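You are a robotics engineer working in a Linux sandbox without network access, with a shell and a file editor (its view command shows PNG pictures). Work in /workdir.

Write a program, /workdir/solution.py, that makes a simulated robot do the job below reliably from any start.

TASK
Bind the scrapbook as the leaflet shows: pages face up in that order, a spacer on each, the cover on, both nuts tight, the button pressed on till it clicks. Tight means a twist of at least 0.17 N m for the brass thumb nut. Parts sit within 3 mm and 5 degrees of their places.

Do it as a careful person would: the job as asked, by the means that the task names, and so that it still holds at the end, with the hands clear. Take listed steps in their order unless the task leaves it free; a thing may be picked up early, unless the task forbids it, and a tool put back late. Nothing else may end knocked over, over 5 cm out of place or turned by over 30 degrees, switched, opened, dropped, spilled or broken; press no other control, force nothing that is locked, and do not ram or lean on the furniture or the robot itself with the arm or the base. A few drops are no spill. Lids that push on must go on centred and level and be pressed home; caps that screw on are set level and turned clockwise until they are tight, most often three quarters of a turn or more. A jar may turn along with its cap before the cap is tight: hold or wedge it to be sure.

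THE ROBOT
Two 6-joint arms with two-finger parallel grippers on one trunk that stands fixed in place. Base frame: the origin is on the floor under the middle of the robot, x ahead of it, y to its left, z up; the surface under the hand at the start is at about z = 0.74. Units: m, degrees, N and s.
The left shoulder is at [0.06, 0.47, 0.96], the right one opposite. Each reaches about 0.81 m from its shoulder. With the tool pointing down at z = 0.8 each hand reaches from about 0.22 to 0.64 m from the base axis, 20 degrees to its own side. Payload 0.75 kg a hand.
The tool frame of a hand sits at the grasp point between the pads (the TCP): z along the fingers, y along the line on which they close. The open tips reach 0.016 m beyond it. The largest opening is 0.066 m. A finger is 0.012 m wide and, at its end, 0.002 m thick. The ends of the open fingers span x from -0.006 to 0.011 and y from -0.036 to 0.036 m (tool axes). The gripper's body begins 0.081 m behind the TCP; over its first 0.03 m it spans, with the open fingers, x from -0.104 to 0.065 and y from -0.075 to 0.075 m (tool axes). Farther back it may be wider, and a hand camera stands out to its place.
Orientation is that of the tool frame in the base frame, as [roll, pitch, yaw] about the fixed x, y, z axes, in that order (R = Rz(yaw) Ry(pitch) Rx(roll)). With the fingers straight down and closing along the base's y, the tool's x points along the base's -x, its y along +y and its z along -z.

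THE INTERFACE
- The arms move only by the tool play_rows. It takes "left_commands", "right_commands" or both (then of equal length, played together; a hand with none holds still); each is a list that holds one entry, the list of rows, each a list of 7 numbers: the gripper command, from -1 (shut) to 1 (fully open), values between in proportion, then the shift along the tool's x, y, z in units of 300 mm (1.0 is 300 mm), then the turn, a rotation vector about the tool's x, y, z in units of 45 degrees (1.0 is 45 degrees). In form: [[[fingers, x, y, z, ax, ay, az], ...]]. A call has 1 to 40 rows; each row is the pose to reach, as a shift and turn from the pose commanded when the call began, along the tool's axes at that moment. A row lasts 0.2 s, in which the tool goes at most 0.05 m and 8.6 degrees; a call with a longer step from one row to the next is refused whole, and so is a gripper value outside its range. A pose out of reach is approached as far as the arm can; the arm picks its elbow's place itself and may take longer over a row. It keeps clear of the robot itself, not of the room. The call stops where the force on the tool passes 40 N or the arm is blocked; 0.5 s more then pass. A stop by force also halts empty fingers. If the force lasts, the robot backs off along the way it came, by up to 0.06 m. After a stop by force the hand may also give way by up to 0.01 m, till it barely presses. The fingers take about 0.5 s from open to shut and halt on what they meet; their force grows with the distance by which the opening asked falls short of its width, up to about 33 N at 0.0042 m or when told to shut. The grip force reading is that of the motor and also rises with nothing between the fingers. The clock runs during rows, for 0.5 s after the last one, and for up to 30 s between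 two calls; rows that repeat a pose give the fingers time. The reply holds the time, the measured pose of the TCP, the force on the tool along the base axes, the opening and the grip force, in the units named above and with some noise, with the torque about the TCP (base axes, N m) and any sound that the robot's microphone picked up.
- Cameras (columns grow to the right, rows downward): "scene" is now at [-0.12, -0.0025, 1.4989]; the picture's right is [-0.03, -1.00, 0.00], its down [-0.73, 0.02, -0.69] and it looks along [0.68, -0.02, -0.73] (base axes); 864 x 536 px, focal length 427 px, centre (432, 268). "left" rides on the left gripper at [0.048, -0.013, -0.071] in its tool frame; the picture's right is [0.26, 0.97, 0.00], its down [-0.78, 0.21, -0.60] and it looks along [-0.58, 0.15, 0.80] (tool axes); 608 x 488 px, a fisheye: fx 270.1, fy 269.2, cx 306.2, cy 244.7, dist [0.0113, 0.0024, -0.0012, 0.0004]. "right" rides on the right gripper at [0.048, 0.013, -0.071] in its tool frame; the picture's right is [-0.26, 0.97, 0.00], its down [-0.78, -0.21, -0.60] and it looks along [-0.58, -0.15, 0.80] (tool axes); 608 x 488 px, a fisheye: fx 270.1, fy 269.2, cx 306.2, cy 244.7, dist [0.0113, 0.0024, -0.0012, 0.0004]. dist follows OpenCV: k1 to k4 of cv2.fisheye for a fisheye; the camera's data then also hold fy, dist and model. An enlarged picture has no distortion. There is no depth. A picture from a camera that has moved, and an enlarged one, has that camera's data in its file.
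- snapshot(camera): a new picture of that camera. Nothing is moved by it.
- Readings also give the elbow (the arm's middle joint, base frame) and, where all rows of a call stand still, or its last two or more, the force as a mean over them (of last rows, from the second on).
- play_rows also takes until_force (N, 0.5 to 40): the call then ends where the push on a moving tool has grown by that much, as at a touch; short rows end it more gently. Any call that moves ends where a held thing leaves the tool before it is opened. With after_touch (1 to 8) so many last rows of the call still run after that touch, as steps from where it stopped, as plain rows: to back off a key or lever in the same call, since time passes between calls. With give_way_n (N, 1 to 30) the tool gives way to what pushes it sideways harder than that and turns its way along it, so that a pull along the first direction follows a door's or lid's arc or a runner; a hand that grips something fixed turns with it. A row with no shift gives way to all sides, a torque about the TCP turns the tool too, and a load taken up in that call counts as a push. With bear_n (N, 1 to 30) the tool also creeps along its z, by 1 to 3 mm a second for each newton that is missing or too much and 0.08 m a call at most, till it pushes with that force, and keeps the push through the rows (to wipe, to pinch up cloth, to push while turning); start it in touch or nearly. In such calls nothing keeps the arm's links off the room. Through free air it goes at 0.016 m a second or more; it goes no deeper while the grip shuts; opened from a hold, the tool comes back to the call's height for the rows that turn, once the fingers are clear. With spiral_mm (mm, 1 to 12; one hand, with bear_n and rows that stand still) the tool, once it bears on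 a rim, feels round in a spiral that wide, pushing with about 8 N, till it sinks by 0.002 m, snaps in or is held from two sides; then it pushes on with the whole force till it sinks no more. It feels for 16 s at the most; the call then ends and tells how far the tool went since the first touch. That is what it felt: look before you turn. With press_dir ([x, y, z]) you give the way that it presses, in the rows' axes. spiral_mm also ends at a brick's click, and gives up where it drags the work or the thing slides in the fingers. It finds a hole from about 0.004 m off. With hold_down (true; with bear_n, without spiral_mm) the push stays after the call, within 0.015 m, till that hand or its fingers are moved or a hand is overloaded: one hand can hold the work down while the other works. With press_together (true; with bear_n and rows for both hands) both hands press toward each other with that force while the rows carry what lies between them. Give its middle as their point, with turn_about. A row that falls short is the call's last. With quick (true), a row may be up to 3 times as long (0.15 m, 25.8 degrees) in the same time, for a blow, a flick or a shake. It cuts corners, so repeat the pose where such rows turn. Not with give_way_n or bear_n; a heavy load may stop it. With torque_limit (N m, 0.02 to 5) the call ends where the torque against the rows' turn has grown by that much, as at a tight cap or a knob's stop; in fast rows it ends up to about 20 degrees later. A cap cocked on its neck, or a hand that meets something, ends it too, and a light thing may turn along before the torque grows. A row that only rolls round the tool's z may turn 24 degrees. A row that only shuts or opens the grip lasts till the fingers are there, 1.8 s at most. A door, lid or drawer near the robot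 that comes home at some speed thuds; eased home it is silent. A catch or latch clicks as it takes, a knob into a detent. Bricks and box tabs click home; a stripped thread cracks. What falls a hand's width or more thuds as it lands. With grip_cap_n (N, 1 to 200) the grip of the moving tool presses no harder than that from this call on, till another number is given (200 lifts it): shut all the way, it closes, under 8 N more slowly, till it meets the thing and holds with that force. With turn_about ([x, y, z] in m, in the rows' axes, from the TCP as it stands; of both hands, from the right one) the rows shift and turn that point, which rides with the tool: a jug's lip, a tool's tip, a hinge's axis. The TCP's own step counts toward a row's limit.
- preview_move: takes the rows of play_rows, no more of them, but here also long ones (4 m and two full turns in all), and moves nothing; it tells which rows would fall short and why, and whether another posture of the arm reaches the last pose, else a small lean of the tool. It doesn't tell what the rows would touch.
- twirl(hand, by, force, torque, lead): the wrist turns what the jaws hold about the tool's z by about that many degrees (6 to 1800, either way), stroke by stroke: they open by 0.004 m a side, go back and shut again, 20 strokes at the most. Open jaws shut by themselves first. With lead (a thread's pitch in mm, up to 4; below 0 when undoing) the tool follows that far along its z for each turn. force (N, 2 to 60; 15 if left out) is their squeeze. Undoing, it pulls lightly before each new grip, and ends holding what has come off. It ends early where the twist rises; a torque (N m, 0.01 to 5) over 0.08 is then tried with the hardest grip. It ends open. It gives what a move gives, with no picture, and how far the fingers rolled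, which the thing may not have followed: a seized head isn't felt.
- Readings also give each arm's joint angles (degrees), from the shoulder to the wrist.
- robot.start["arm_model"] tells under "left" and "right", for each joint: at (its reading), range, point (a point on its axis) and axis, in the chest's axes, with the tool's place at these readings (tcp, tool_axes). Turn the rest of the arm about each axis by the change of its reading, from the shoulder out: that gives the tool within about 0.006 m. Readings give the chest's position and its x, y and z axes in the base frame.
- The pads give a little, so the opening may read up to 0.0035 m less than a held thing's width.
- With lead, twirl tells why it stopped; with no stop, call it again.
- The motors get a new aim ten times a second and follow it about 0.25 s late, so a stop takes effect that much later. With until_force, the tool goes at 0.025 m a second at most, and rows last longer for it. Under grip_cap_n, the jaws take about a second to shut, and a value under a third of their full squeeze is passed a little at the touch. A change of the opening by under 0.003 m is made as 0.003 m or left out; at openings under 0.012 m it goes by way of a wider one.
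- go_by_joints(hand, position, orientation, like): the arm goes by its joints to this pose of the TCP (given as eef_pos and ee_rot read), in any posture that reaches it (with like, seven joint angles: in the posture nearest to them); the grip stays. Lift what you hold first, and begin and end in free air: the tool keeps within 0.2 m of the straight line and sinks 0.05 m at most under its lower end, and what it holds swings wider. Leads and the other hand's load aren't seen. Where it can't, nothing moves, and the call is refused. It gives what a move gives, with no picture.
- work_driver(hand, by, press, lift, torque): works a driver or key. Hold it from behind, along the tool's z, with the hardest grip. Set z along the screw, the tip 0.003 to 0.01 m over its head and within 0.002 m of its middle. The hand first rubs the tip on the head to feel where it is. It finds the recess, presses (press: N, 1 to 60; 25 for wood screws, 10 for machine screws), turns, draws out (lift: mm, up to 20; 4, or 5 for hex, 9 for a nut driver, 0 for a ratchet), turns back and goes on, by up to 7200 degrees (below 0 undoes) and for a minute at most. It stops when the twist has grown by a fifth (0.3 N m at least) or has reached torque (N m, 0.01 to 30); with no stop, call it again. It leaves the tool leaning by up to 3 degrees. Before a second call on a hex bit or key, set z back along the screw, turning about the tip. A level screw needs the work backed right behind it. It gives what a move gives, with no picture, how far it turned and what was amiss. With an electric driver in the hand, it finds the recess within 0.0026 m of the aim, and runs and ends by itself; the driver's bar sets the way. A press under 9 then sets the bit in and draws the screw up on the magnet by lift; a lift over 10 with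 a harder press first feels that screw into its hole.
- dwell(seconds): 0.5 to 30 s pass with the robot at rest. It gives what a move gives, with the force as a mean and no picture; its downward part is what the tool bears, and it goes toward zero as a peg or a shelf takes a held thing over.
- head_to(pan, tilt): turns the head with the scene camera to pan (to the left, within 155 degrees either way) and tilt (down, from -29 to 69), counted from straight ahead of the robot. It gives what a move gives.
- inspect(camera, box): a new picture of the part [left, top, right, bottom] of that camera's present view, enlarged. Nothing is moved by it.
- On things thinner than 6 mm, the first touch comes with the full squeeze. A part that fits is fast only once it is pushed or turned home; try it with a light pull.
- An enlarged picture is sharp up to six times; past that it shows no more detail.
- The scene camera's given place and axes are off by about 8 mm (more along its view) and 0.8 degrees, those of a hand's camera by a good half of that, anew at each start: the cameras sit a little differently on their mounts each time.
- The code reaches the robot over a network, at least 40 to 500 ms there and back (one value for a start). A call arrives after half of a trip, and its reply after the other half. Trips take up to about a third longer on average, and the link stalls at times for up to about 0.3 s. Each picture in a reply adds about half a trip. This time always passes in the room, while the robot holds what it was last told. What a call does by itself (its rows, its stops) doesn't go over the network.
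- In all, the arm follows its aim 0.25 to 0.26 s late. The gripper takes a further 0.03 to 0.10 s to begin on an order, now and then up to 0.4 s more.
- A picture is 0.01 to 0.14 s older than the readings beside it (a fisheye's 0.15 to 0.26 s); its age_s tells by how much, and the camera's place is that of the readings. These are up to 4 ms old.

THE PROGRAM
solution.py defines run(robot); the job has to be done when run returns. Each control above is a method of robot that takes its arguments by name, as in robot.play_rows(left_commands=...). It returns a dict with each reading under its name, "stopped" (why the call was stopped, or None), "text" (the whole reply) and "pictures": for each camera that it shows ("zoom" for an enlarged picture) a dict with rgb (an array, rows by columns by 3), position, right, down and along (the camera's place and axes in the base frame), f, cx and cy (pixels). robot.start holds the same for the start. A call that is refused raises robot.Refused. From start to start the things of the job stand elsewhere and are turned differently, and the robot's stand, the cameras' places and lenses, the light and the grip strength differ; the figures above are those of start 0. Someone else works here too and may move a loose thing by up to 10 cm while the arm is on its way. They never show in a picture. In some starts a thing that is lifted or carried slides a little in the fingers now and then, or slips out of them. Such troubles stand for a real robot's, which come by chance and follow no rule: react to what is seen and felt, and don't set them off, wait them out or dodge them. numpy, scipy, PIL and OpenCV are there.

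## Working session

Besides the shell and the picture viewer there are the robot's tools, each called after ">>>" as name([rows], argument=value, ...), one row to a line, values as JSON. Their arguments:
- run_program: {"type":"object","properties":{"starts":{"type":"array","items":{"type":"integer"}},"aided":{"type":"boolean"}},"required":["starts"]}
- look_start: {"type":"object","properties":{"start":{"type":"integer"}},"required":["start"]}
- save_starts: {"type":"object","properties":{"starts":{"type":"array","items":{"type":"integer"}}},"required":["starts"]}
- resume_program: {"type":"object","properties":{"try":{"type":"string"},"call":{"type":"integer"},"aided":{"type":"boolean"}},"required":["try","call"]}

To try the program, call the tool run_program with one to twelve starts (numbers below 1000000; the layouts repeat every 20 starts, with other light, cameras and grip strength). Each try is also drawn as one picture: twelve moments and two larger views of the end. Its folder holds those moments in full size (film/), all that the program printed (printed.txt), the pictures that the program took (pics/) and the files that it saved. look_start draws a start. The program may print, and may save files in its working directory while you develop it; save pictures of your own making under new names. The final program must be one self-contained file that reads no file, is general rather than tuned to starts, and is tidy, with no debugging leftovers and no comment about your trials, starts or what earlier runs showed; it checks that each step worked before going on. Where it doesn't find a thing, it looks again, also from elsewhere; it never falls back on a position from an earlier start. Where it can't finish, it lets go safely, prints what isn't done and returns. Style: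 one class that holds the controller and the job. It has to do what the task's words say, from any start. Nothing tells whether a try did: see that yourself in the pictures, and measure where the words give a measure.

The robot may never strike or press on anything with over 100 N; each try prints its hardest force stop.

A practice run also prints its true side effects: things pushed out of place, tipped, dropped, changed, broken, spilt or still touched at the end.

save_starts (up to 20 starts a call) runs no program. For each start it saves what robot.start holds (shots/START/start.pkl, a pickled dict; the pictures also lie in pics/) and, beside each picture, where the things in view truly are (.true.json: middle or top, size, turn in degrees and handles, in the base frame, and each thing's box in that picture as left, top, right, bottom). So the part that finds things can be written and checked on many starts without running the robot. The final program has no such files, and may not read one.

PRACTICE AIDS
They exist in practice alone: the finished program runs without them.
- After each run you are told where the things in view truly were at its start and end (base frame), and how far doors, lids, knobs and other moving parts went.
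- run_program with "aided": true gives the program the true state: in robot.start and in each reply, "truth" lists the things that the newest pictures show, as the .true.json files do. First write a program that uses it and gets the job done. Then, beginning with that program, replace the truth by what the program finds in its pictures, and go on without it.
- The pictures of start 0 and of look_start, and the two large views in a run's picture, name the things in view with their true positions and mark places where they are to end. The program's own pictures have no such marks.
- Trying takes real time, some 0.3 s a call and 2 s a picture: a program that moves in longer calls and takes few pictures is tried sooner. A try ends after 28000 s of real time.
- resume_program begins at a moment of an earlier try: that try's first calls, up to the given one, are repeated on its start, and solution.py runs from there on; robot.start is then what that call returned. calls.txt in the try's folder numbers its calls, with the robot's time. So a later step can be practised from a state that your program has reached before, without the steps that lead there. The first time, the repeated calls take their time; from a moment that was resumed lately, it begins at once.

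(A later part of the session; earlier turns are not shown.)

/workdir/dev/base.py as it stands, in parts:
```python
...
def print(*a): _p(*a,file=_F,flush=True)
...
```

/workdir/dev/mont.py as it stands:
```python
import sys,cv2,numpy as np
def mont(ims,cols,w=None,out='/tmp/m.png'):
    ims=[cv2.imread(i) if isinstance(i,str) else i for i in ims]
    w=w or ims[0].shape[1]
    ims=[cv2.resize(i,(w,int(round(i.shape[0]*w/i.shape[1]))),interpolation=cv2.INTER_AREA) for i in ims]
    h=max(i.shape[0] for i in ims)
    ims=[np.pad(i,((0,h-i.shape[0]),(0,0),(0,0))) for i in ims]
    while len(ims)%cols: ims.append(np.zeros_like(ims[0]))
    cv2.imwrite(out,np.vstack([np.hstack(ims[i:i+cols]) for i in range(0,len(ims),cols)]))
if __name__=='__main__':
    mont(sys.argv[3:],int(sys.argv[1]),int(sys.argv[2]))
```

View /tmp/m.png

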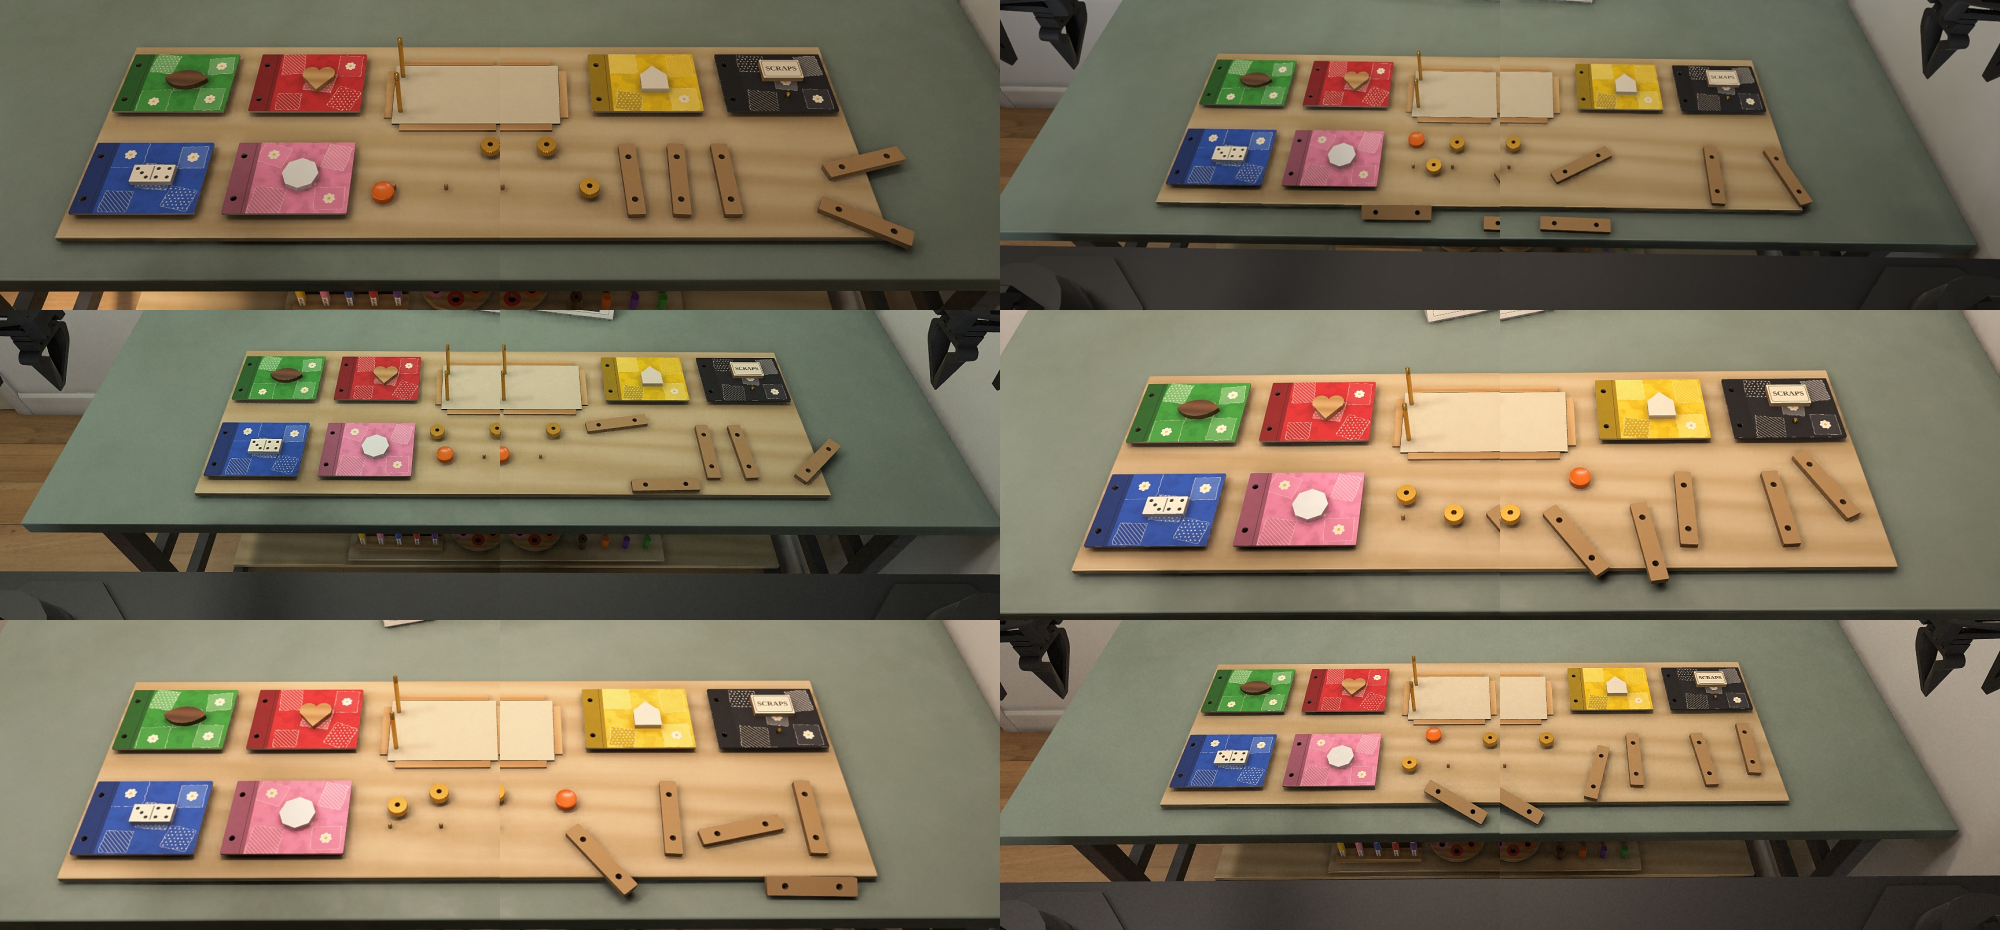

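```bash
cd /workdir/dev; cat > b2.py <<'E'
import pickle,glob,sys
from mont import mont
ims=[]
for s,I in ((45,(4,9,11,15)),(55,(7,13,17,19))):
    L=pickle.load(open(f'../runs/014_start{s}/log.pkl','rb'))['log']
    ims+=[L[i]['pic']['rgb'][...,::-1].copy() for i in I]
mont(ims,4,480)
for s in (40,43,44,45,47,49,52,55,57,58):
    L=pickle.load(open(f'../runs/014_start{s}/log.pkl','rb'))['log'];print(s,L[0]['pic']['f'],L[0]['pic']['rgb'].shape,L[0]['pic']['position'],L[1]['pic']['rgb'].shape,L[1]['pic']['cx'],L[1]['pic']['cy'],L[4]['pic']['f'],L[4]['pic']['cx'],L[4]['pic']['rgb'].shape)
print(L[1]['truth'][:2])
E
rm -f /tmp/m.png; python3 b2.py
```

```text
40 342.2 (536, 864, 3) [-0.1211 -0.      1.4971] (536, 864, 3) 815.3 128.8 270.1 306.2 (488, 608, 3)
43 436.2 (536, 864, 3) [-1.2110e-01  1.0000e-04  1.4971e+00] (536, 864, 3) 815.3 128.8 270.1 306.2 (488, 608, 3)
44 413.3 (536, 864, 3) [-0.1199 -0.      1.4957] (536, 864, 3) 815.3 128.8 270.1 306.2 (488, 608, 3)
45 332.2 (536, 864, 3) [-1.2130e-01  1.0000e-04  1.4969e+00] (536, 864, 3) 815.3 128.8 270.1 306.2 (488, 608, 3)
47 332.9 (536, 864, 3) [-1.2110e-01  1.0000e-04  1.4971e+00] (536, 864, 3) 815.3 128.8 270.1 306.2 (488, 608, 3)
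49 408.0 (536, 864, 3) [-1.212e-01 -1.000e-04  1.497e+00] (536, 864, 3) 815.3 128.8 270.1 306.2 (488, 608, 3)
52 429.6 (536, 864, 3) [-1.2110e-01 -1.0000e-04  1.4971e+00] (536, 864, 3) 815.3 128.8 270.1 306.2 (488, 608, 3)
55 427.2 (536, 864, 3) [-1.212e-01 -1.000e-04  1.497e+00] (536, 864, 3) 815.3 128.8 270.1 306.2 (488, 608, 3)
57 327.2 (536, 864, 3) [-1.2120e-01  1.0000e-04  1.4971e+00] (536, 864, 3) 815.3 128.8 270.1 306.2 (488, 608, 3)
58 346.2 (536, 864, 3) [-0.1212  0.      1.4971] (536, 864, 3) 815.3 128.8 270.1 306.2 (488, 608, 3)
[{'name': 'green leaf page', 'centre': [0.51, 0.38, 0.763], 'size': [0.14, 0.1, 0.011], 'yaw': -90.0, 'tilt': 0, 'foot_top_z': [0.758, 0.769]}, {'name': 'spacer strip', 'centre': [0.259, -0.012, 0.744], 'size': [0.02, 0.1, 0.008], 'yaw': -2.0, 'tilt': 180, 'foot_top_z': [0.74, 0.748]}]
```

View /tmp/m.png

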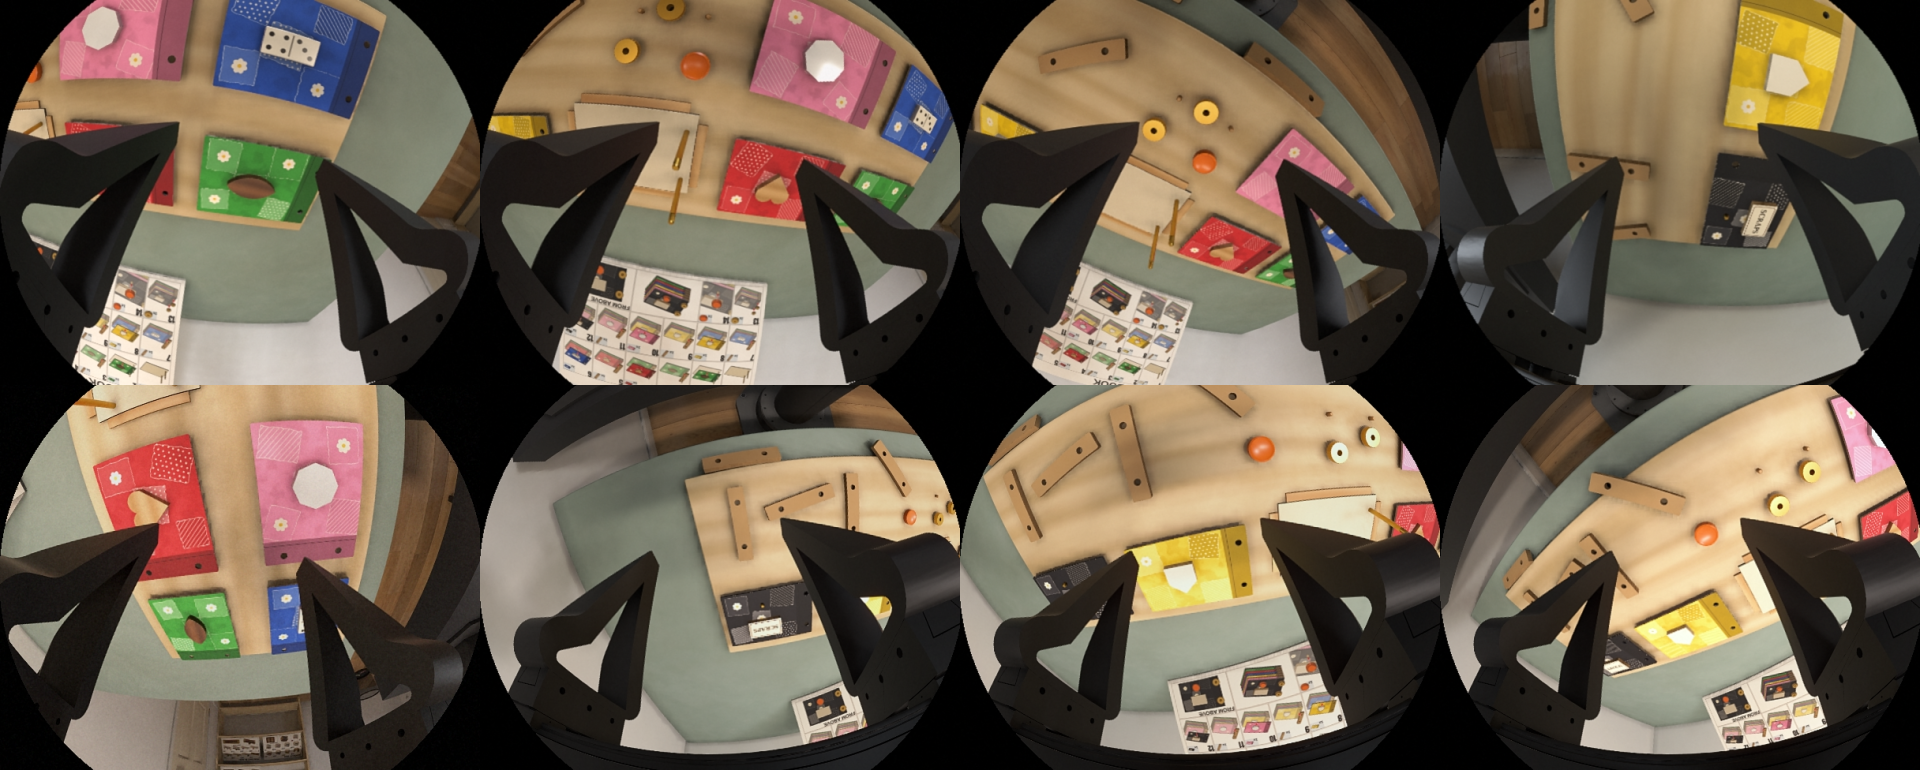

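```bash
cd /workdir && ls -la . src dev
```

```text
.:
total 52
drwxr-xr-x  8 agent agent 4096 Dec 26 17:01 .
drwxr-xr-x 22 root  root  4096 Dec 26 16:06 ..
drwxr-xr-x  2 agent agent 4096 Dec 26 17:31 dev
-rw-r--r--  1 agent agent  838 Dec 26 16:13 lay.py
-rw-r--r--  1 agent agent  323 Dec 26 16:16 m.py
drwxr-xr-x  2 agent agent 4096 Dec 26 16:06 pics
drwxr-xr-x 26 agent agent 4096 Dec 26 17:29 runs
drwxr-xr-x 22 agent agent 4096 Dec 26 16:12 shots
-rw-r--r--  1 agent agent 6582 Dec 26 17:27 solution.py
drwxr-xr-x  2 agent agent 4096 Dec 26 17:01 src
drwxr-xr-x  3 agent agent 4096 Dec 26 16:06 start0

dev:
total 150448
drwxr-xr-x 2 agent agent     4096 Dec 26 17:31 .
drwxr-xr-x 8 agent agent     4096 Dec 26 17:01 ..
-rw-r--r-- 1 agent agent      533 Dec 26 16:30 a1.py
-rw-r--r-- 1 agent agent      763 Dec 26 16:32 a2.py
-rw-r--r-- 1 agent agent     1376 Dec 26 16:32 a3.py
-rw-r--r-- 1 agent agent     1368 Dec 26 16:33 a4.py
-rw-r--r-- 1 agent agent     1785 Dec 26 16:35 a5.py
-rw-r--r-- 1 agent agent     1704 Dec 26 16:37 a6.py
-rw-r--r-- 1 agent agent     2467 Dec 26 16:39 a7.py
-rw-r--r-- 1 agent agent     1706 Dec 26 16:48 b1.py
-rw-r--r-- 1 agent agent      576 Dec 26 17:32 b2.py
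-rw-r--r-- 1 agent agent     2766 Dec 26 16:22 base.py
-rw-r--r-- 1 agent agent 54000946 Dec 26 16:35 big.pkl
-rw-r--r-- 1 agent agent     1551 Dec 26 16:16 e1.py
-rw-r--r-- 1 agent agent     1908 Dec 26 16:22 e2.py
-rw-r--r-- 1 agent agent     1005 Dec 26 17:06 e3.py
-rw-r--r-- 1 agent agent     2344 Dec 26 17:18 e4.py
-rw-r--r-- 1 agent agent     1776 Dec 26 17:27 e5.py
-rw-r--r-- 1 agent agent 99970318 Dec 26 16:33 geo.pkl
-rw-r--r-- 1 agent agent     1164 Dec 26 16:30 kin.py
-rw-r--r-- 1 agent agent      600 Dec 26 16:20 mont.py
-rw-r--r-- 1 agent agent     5581 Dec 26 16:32 vis.py

src:
total 16
drwxr-xr-x 2 agent agent 4096 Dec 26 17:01 .
drwxr-xr-x 8 agent agent 4096 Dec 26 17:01 ..
-rw-r--r-- 1 agent agent 4806 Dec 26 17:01 00_geom.py
```

```bash
cd /workdir && cat src/00_geom.py && cat dev/e5.py
```

```text
"""Binds the scrapbook: stacks pages and spacers on the posts, adds the cover, the nuts and the button."""
from types import SimpleNamespace as Record

import cv2
import numpy as np
from scipy.optimize import least_squares
from scipy.spatial.transform import Rotation

HANDS = ('left', 'right')
JOINTS = [0, 1, 3, 4, 5, 6]
MM = 0.001
DEG = np.pi / 180


# ---------------------------------------------------------------- poses

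def pose(position=(0, 0, 0), turn=(0, 0, 0)):
    """4 x 4 pose from a position and a rotation vector or matrix."""
    out = np.eye(4)
    turn = np.asarray(turn, float)
    out[:3, :3] = turn if turn.ndim == 2 else cv2.Rodrigues(turn)[0]
    out[:3, 3] = position
    return out


def step(twist):
    return pose(twist[:3], twist[3:])


def twist_of(frame):
    return np.r_[frame[:3, 3], Rotation.from_matrix(frame[:3, :3]).as_rotvec()]


def inverse(frame):
    return pose(-frame[:3, :3].T @ frame[:3, 3], frame[:3, :3].T)


def carry(frame, points):
    return np.asarray(points) @ frame[:3, :3].T + frame[:3, 3]


def shifted(frame, x=0.0, y=0.0, z=0.0):
    """The frame moved along the base axes."""
    return pose((x, y, z)) @ frame


def flat(position, yaw):
    return pose(position, (0, 0, yaw))


def yaw_of(frame):
    return np.arctan2(frame[1, 0] - frame[0, 1], frame[0, 0] + frame[1, 1])


def tilt_of(frame):
    return np.arccos(np.clip(frame[2, 2], -1, 1))


def wrapped(angle, period=2 * np.pi):
    return (angle + period / 2) % period - period / 2


def squared_up(axes):
    u, _, v = np.linalg.svd(np.array(axes, float))
    return u @ v


def hand_down(position, yaw=0.0, lean=0.0):
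    """Tool pose with the fingers down, leaning so that they point towards the yaw."""
    return flat(position, yaw) @ pose(turn=(0, np.pi - lean, 0))


def between(start, end, part):
    change = twist_of(inverse(start) @ end)
    return start @ step(change * part)


# ---------------------------------------------------------------- kinematics

def chain(arm, q):
    """Tool pose and Jacobian of the arm model at the joint angles q."""
    frame, axes, points = np.eye(4), [], []
    for axis, point, angle in zip(arm.axes, arm.points, q - arm.home):
        axes.append(frame[:3, :3] @ axis)
        points.append(carry(frame, point))
        turn = cv2.Rodrigues(axis * angle)[0]
        frame = frame @ pose(point - turn @ point, turn)
    tool = frame @ arm.tool
    axes = np.array(axes)
    return tool, np.vstack([np.cross(axes, tool[:3, 3] - np.array(points)).T, axes.T])


def solve(arm, goal, q):
    """Joint angles near q at which the arm model has the goal pose."""
    q = np.array(q)
    for _ in range(40):
        tool, jacobian = chain(arm, q)
        miss = np.r_[goal[:3, 3] - tool[:3, 3], twist_of(pose(turn=goal[:3, :3] @ tool[:3, :3].T))[3:]]
        if np.abs(miss).max() < 1e-5:
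            break
        change = np.linalg.solve(jacobian.T @ jacobian + 1e-5 * np.eye(6), jacobian.T @ miss)
        q += change * min(1, 0.3 / np.abs(change).max())
    return q


def true_tool(arm, q, errors=None):
    """Where the tool truly is at the readings q. The errors: joint offsets, base, camera mount."""
    errors = arm.errors if errors is None else errors
    return arm.base @ step(errors[6:12]) @ inverse(arm.base) @ chain(arm, q + errors[:6])[0]


def true_camera(arm, q, errors=None):
    errors = arm.errors if errors is None else errors
    return true_tool(arm, q, errors) @ arm.mount @ step(errors[12:18])


def readings_for(arm, goal, q):
    """The readings near q at which the tool truly has the goal pose."""
    nominal = arm.base @ inverse(step(arm.errors[6:12])) @ inverse(arm.base) @ goal
    return solve(arm, nominal, q + arm.errors[:6]) - arm.errors[:6]


def camera_pose(picture):
    return pose(picture['position'], squared_up([picture['right'], picture['down'], picture['along']]).T)


def read_pose(reply, hand):
    return pose(reply[hand + '_eef_pos'], Rotation.from_euler('xyz', reply[hand + '_ee_rot'], degrees=True).as_matrix())


def new_arm(start, hand):
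    model, chest = start['arm_model'][hand], pose(start['chest position'], squared_up(start['chest axes']).T)
    axes = np.array(model['axis'])[JOINTS] @ chest[:3, :3].T
    points = carry(chest, np.array(model['point'])[JOINTS])
    tool = chest @ pose(model['tcp'], squared_up(model['tool_axes']).T)
    home = np.radians(model['at'])[JOINTS]
    return Record(hand=hand, side=1 if hand == 'left' else -1, axes=axes / np.linalg.norm(axes, axis=1)[:, None],
                  points=points, tool=tool, home=home, base=pose(points[1]), q=home.copy(), aim=home.copy(),
                  limits=np.radians(model['range'])[JOINTS], errors=np.zeros(18), sightings=[], grip=1.0,
                  mount=inverse(tool) @ camera_pose(start['pictures'][hand]))
import pickle
class C:
    def __init__(s,r):
        s.r=r;s.last=r.start;s.arms={h:new_arm(r.start,h) for h in HANDS};s.take(r.start)
        for a in s.arms.values(): a.aim=a.read
        s.log=[]
    def take(s,rep):
        s.last=rep
        for h,a in s.arms.items(): a.read=read_pose(rep,h);a.q=solve(a,a.read,np.radians(rep[h+'_joint angles'])[JOINTS])
    def play(s,a,legs,hold=3):
        rows=[];at=a.aim
        for aim,pace in legs:
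            ch=twist_of(inverse(at)@aim)
            n=int(max(1,np.ceil(np.linalg.norm(ch[:3])/pace),np.ceil(np.linalg.norm(ch[3:])/(8*DEG))))
            rows+=[[a.grip,*map(float,twist_of(inverse(a.aim)@between(at,aim,k/n))/([.3]*3+[45*DEG]*3))] for k in range(1,n+1)];at=aim
        s.take(s.r.play_rows(**{a.hand+'_commands':[rows+rows[-1:]*hold]}));a.aim=at
    def snap(s,c,box=None):
        r=s.r.snapshot(camera=c) if box is None else s.r.inspect(camera=c,box=box)
        s.log.append(dict(cam=c,pic=list(r['pictures'].values())[0],truth=r.get('truth'),q=s.arms[c].q.copy() if c in s.arms else None))
def run(robot):
    c=C(robot)
    for a in c.arms.values(): c.play(a,[(shifted(a.aim,z=.05),.04),(hand_down([.3,.47*a.side,1.05]),.04)])
    robot.head_to(pan=0,tilt=48)
    c.snap('scene')
    for b in ([160,225,448,404],[416,225,704,404],[288,60,576,239]): c.snap('scene',b)
    for a in c.arms.values():
        for x,y,z,yaw,ln in [(.42,.34,.89,0,0),(.34,.36,.95,0,-12),(.46,.28,.88,0,25),(.43,.20,.88,70,0),(.43,.22,.88,-70,0),(.42,.12,.89,0,0),(.42,.06,.89,-35,22),(.33,.05,.89,20,0)]:
            c.play(a,[(hand_down([x,y*a.side,z],yaw*DEG*a.side,ln*DEG),.04)]);c.snap(a.hand)
        c.play(a,[(hand_down([.3,.47*a.side,1.05]),.04)])
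    pickle.dump(dict(start=robot.start,log=c.log),open('log.pkl','wb'))
```

View /workdir/start0/pics/000_scene.png

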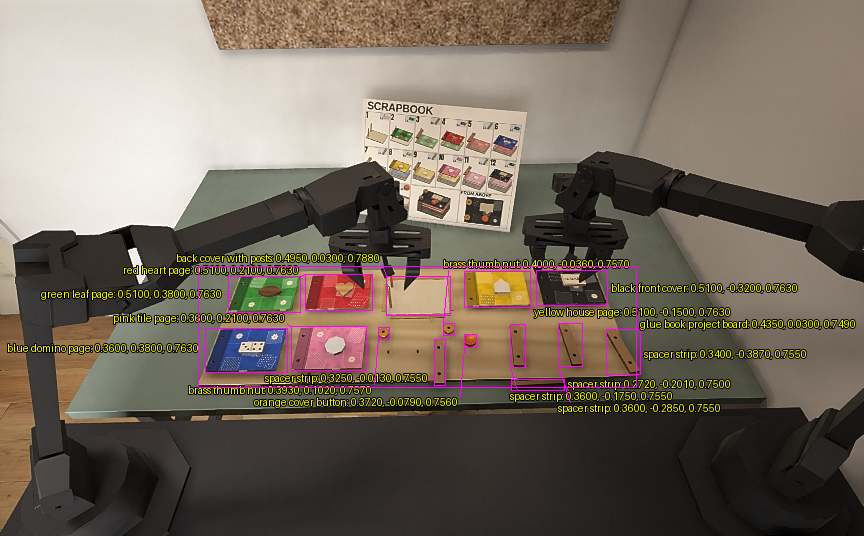

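```bash
cd /workdir && rm -f dev/big.pkl dev/geo.pkl && cat dev/mont.py && cat > dev/v0.py <<'E'
import pickle,sys;sys.path.insert(0,'dev')
from mont import mont
d=pickle.load(open('runs/014_start45/log.pkl','rb'));L=d['log']
print({k:v for k,v in L[4]['pic'].items() if k!='rgb'});print({k:v for k,v in L[1]['pic'].items() if k!='rgb'});print(L[1]['truth'][:2])
mont([L[i]['pic']['rgb'][...,::-1] for i in (4,7,9,11,15,19)],3,600)
E
rm -f /tmp/m.png; python3 dev/v0.py; ls runs
```

```text
import sys,cv2,numpy as np
def mont(ims,cols,w=None,out='/tmp/m.png'):
    ims=[cv2.imread(i) if isinstance(i,str) else i for i in ims]
    w=w or ims[0].shape[1]
    ims=[cv2.resize(i,(w,int(round(i.shape[0]*w/i.shape[1]))),interpolation=cv2.INTER_AREA) for i in ims]
    h=max(i.shape[0] for i in ims)
    ims=[np.pad(i,((0,h-i.shape[0]),(0,0),(0,0))) for i in ims]
    while len(ims)%cols: ims.append(np.zeros_like(ims[0]))
    cv2.imwrite(out,np.vstack([np.hstack(ims[i:i+cols]) for i in range(0,len(ims),cols)]))
if __name__=='__main__':
    mont(sys.argv[3:],int(sys.argv[1]),int(sys.argv[2]))
{'position': array([0.3705, 0.3266, 0.9598]), 'right': array([-0.2574,  0.9663, -0.005 ]), 'down': array([0.7801, 0.2108, 0.5891]), 'along': array([ 0.5703,  0.1477, -0.808 ]), 'f': 270.1, 'cx': 306.2, 'cy': 244.7, 'fy': 269.2, 'dist': array([ 0.0113,  0.0024, -0.0012,  0.0004]), 'model': 'fisheye', 'age_s': 0.209}
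{'position': array([-1.2130e-01,  1.0000e-04,  1.4969e+00]), 'right': array([ 9.e-04, -1.e+00,  0.e+00]), 'down': array([-7.443e-01, -7.000e-04, -6.678e-01]), 'along': array([ 6.678e-01,  6.000e-04, -7.443e-01]), 'f': 994.8, 'cx': 815.3, 'cy': 128.8, 'age_s': 0.023}
[{'name': 'green leaf page', 'centre': [0.51, 0.38, 0.763], 'size': [0.14, 0.1, 0.011], 'yaw': -90.0, 'tilt': 0, 'foot_top_z': [0.758, 0.769]}, {'name': 'spacer strip', 'centre': [0.275, 0.108, 0.749], 'size': [0.02, 0.1, 0.008], 'yaw': 0.0, 'tilt': 36, 'foot_top_z': [0.74, 0.758]}]
002_start1
003_start0
004_start0
005_start0
005_start20
006_start0
006_start20
007_start21
008_start21
009_start21
010_start21
011_start21
012_start21
013_start22
014_start40
014_start43
014_start44
014_start45
014_start47
014_start49
014_start52
014_start55
014_start57
014_start58
```

View /tmp/m.png

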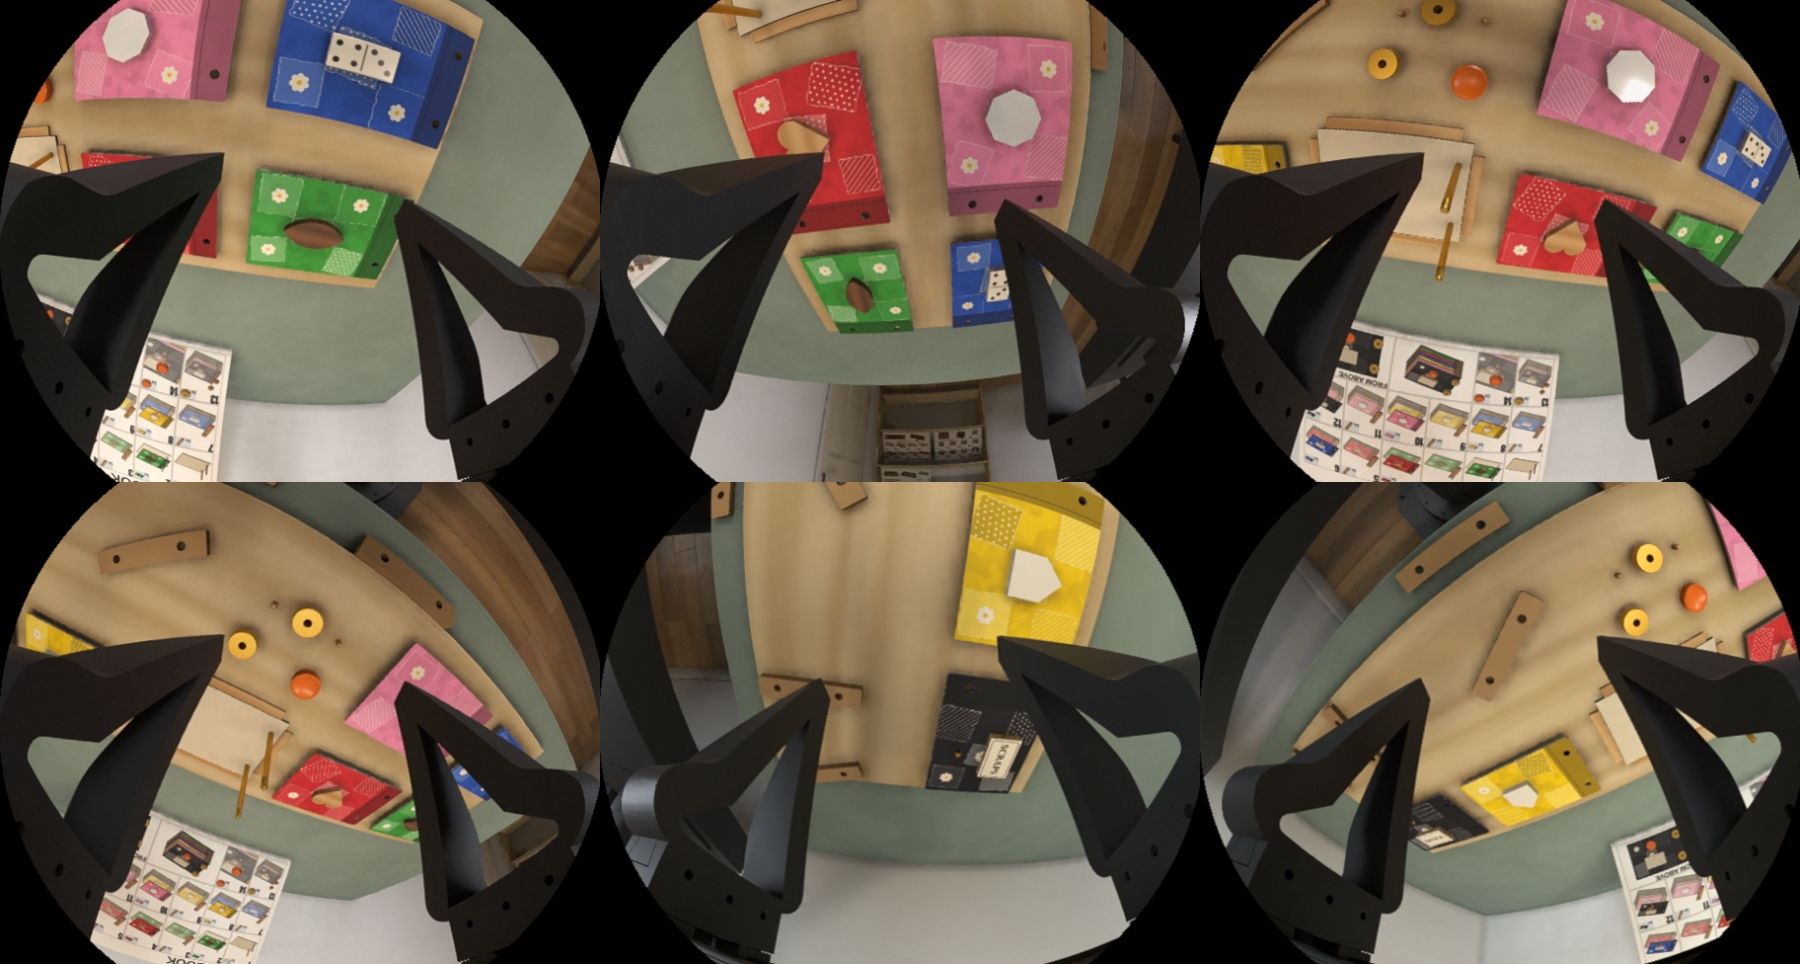

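```bash
cd /workdir && cat > dev/v0.py <<'E'
import pickle,sys;sys.path.insert(0,'dev')
from mont import mont
o=[]
for s in (40,45,57):
    d=pickle.load(open(f'runs/014_start{s}/log.pkl','rb'));L=d['log']
    o+=[L[i]['pic']['rgb'][...,::-1] for i in (1,2)]
mont(o,2,864)
E
rm -f /tmp/m.png; python3 dev/v0.py
```

```text
(no output)
```

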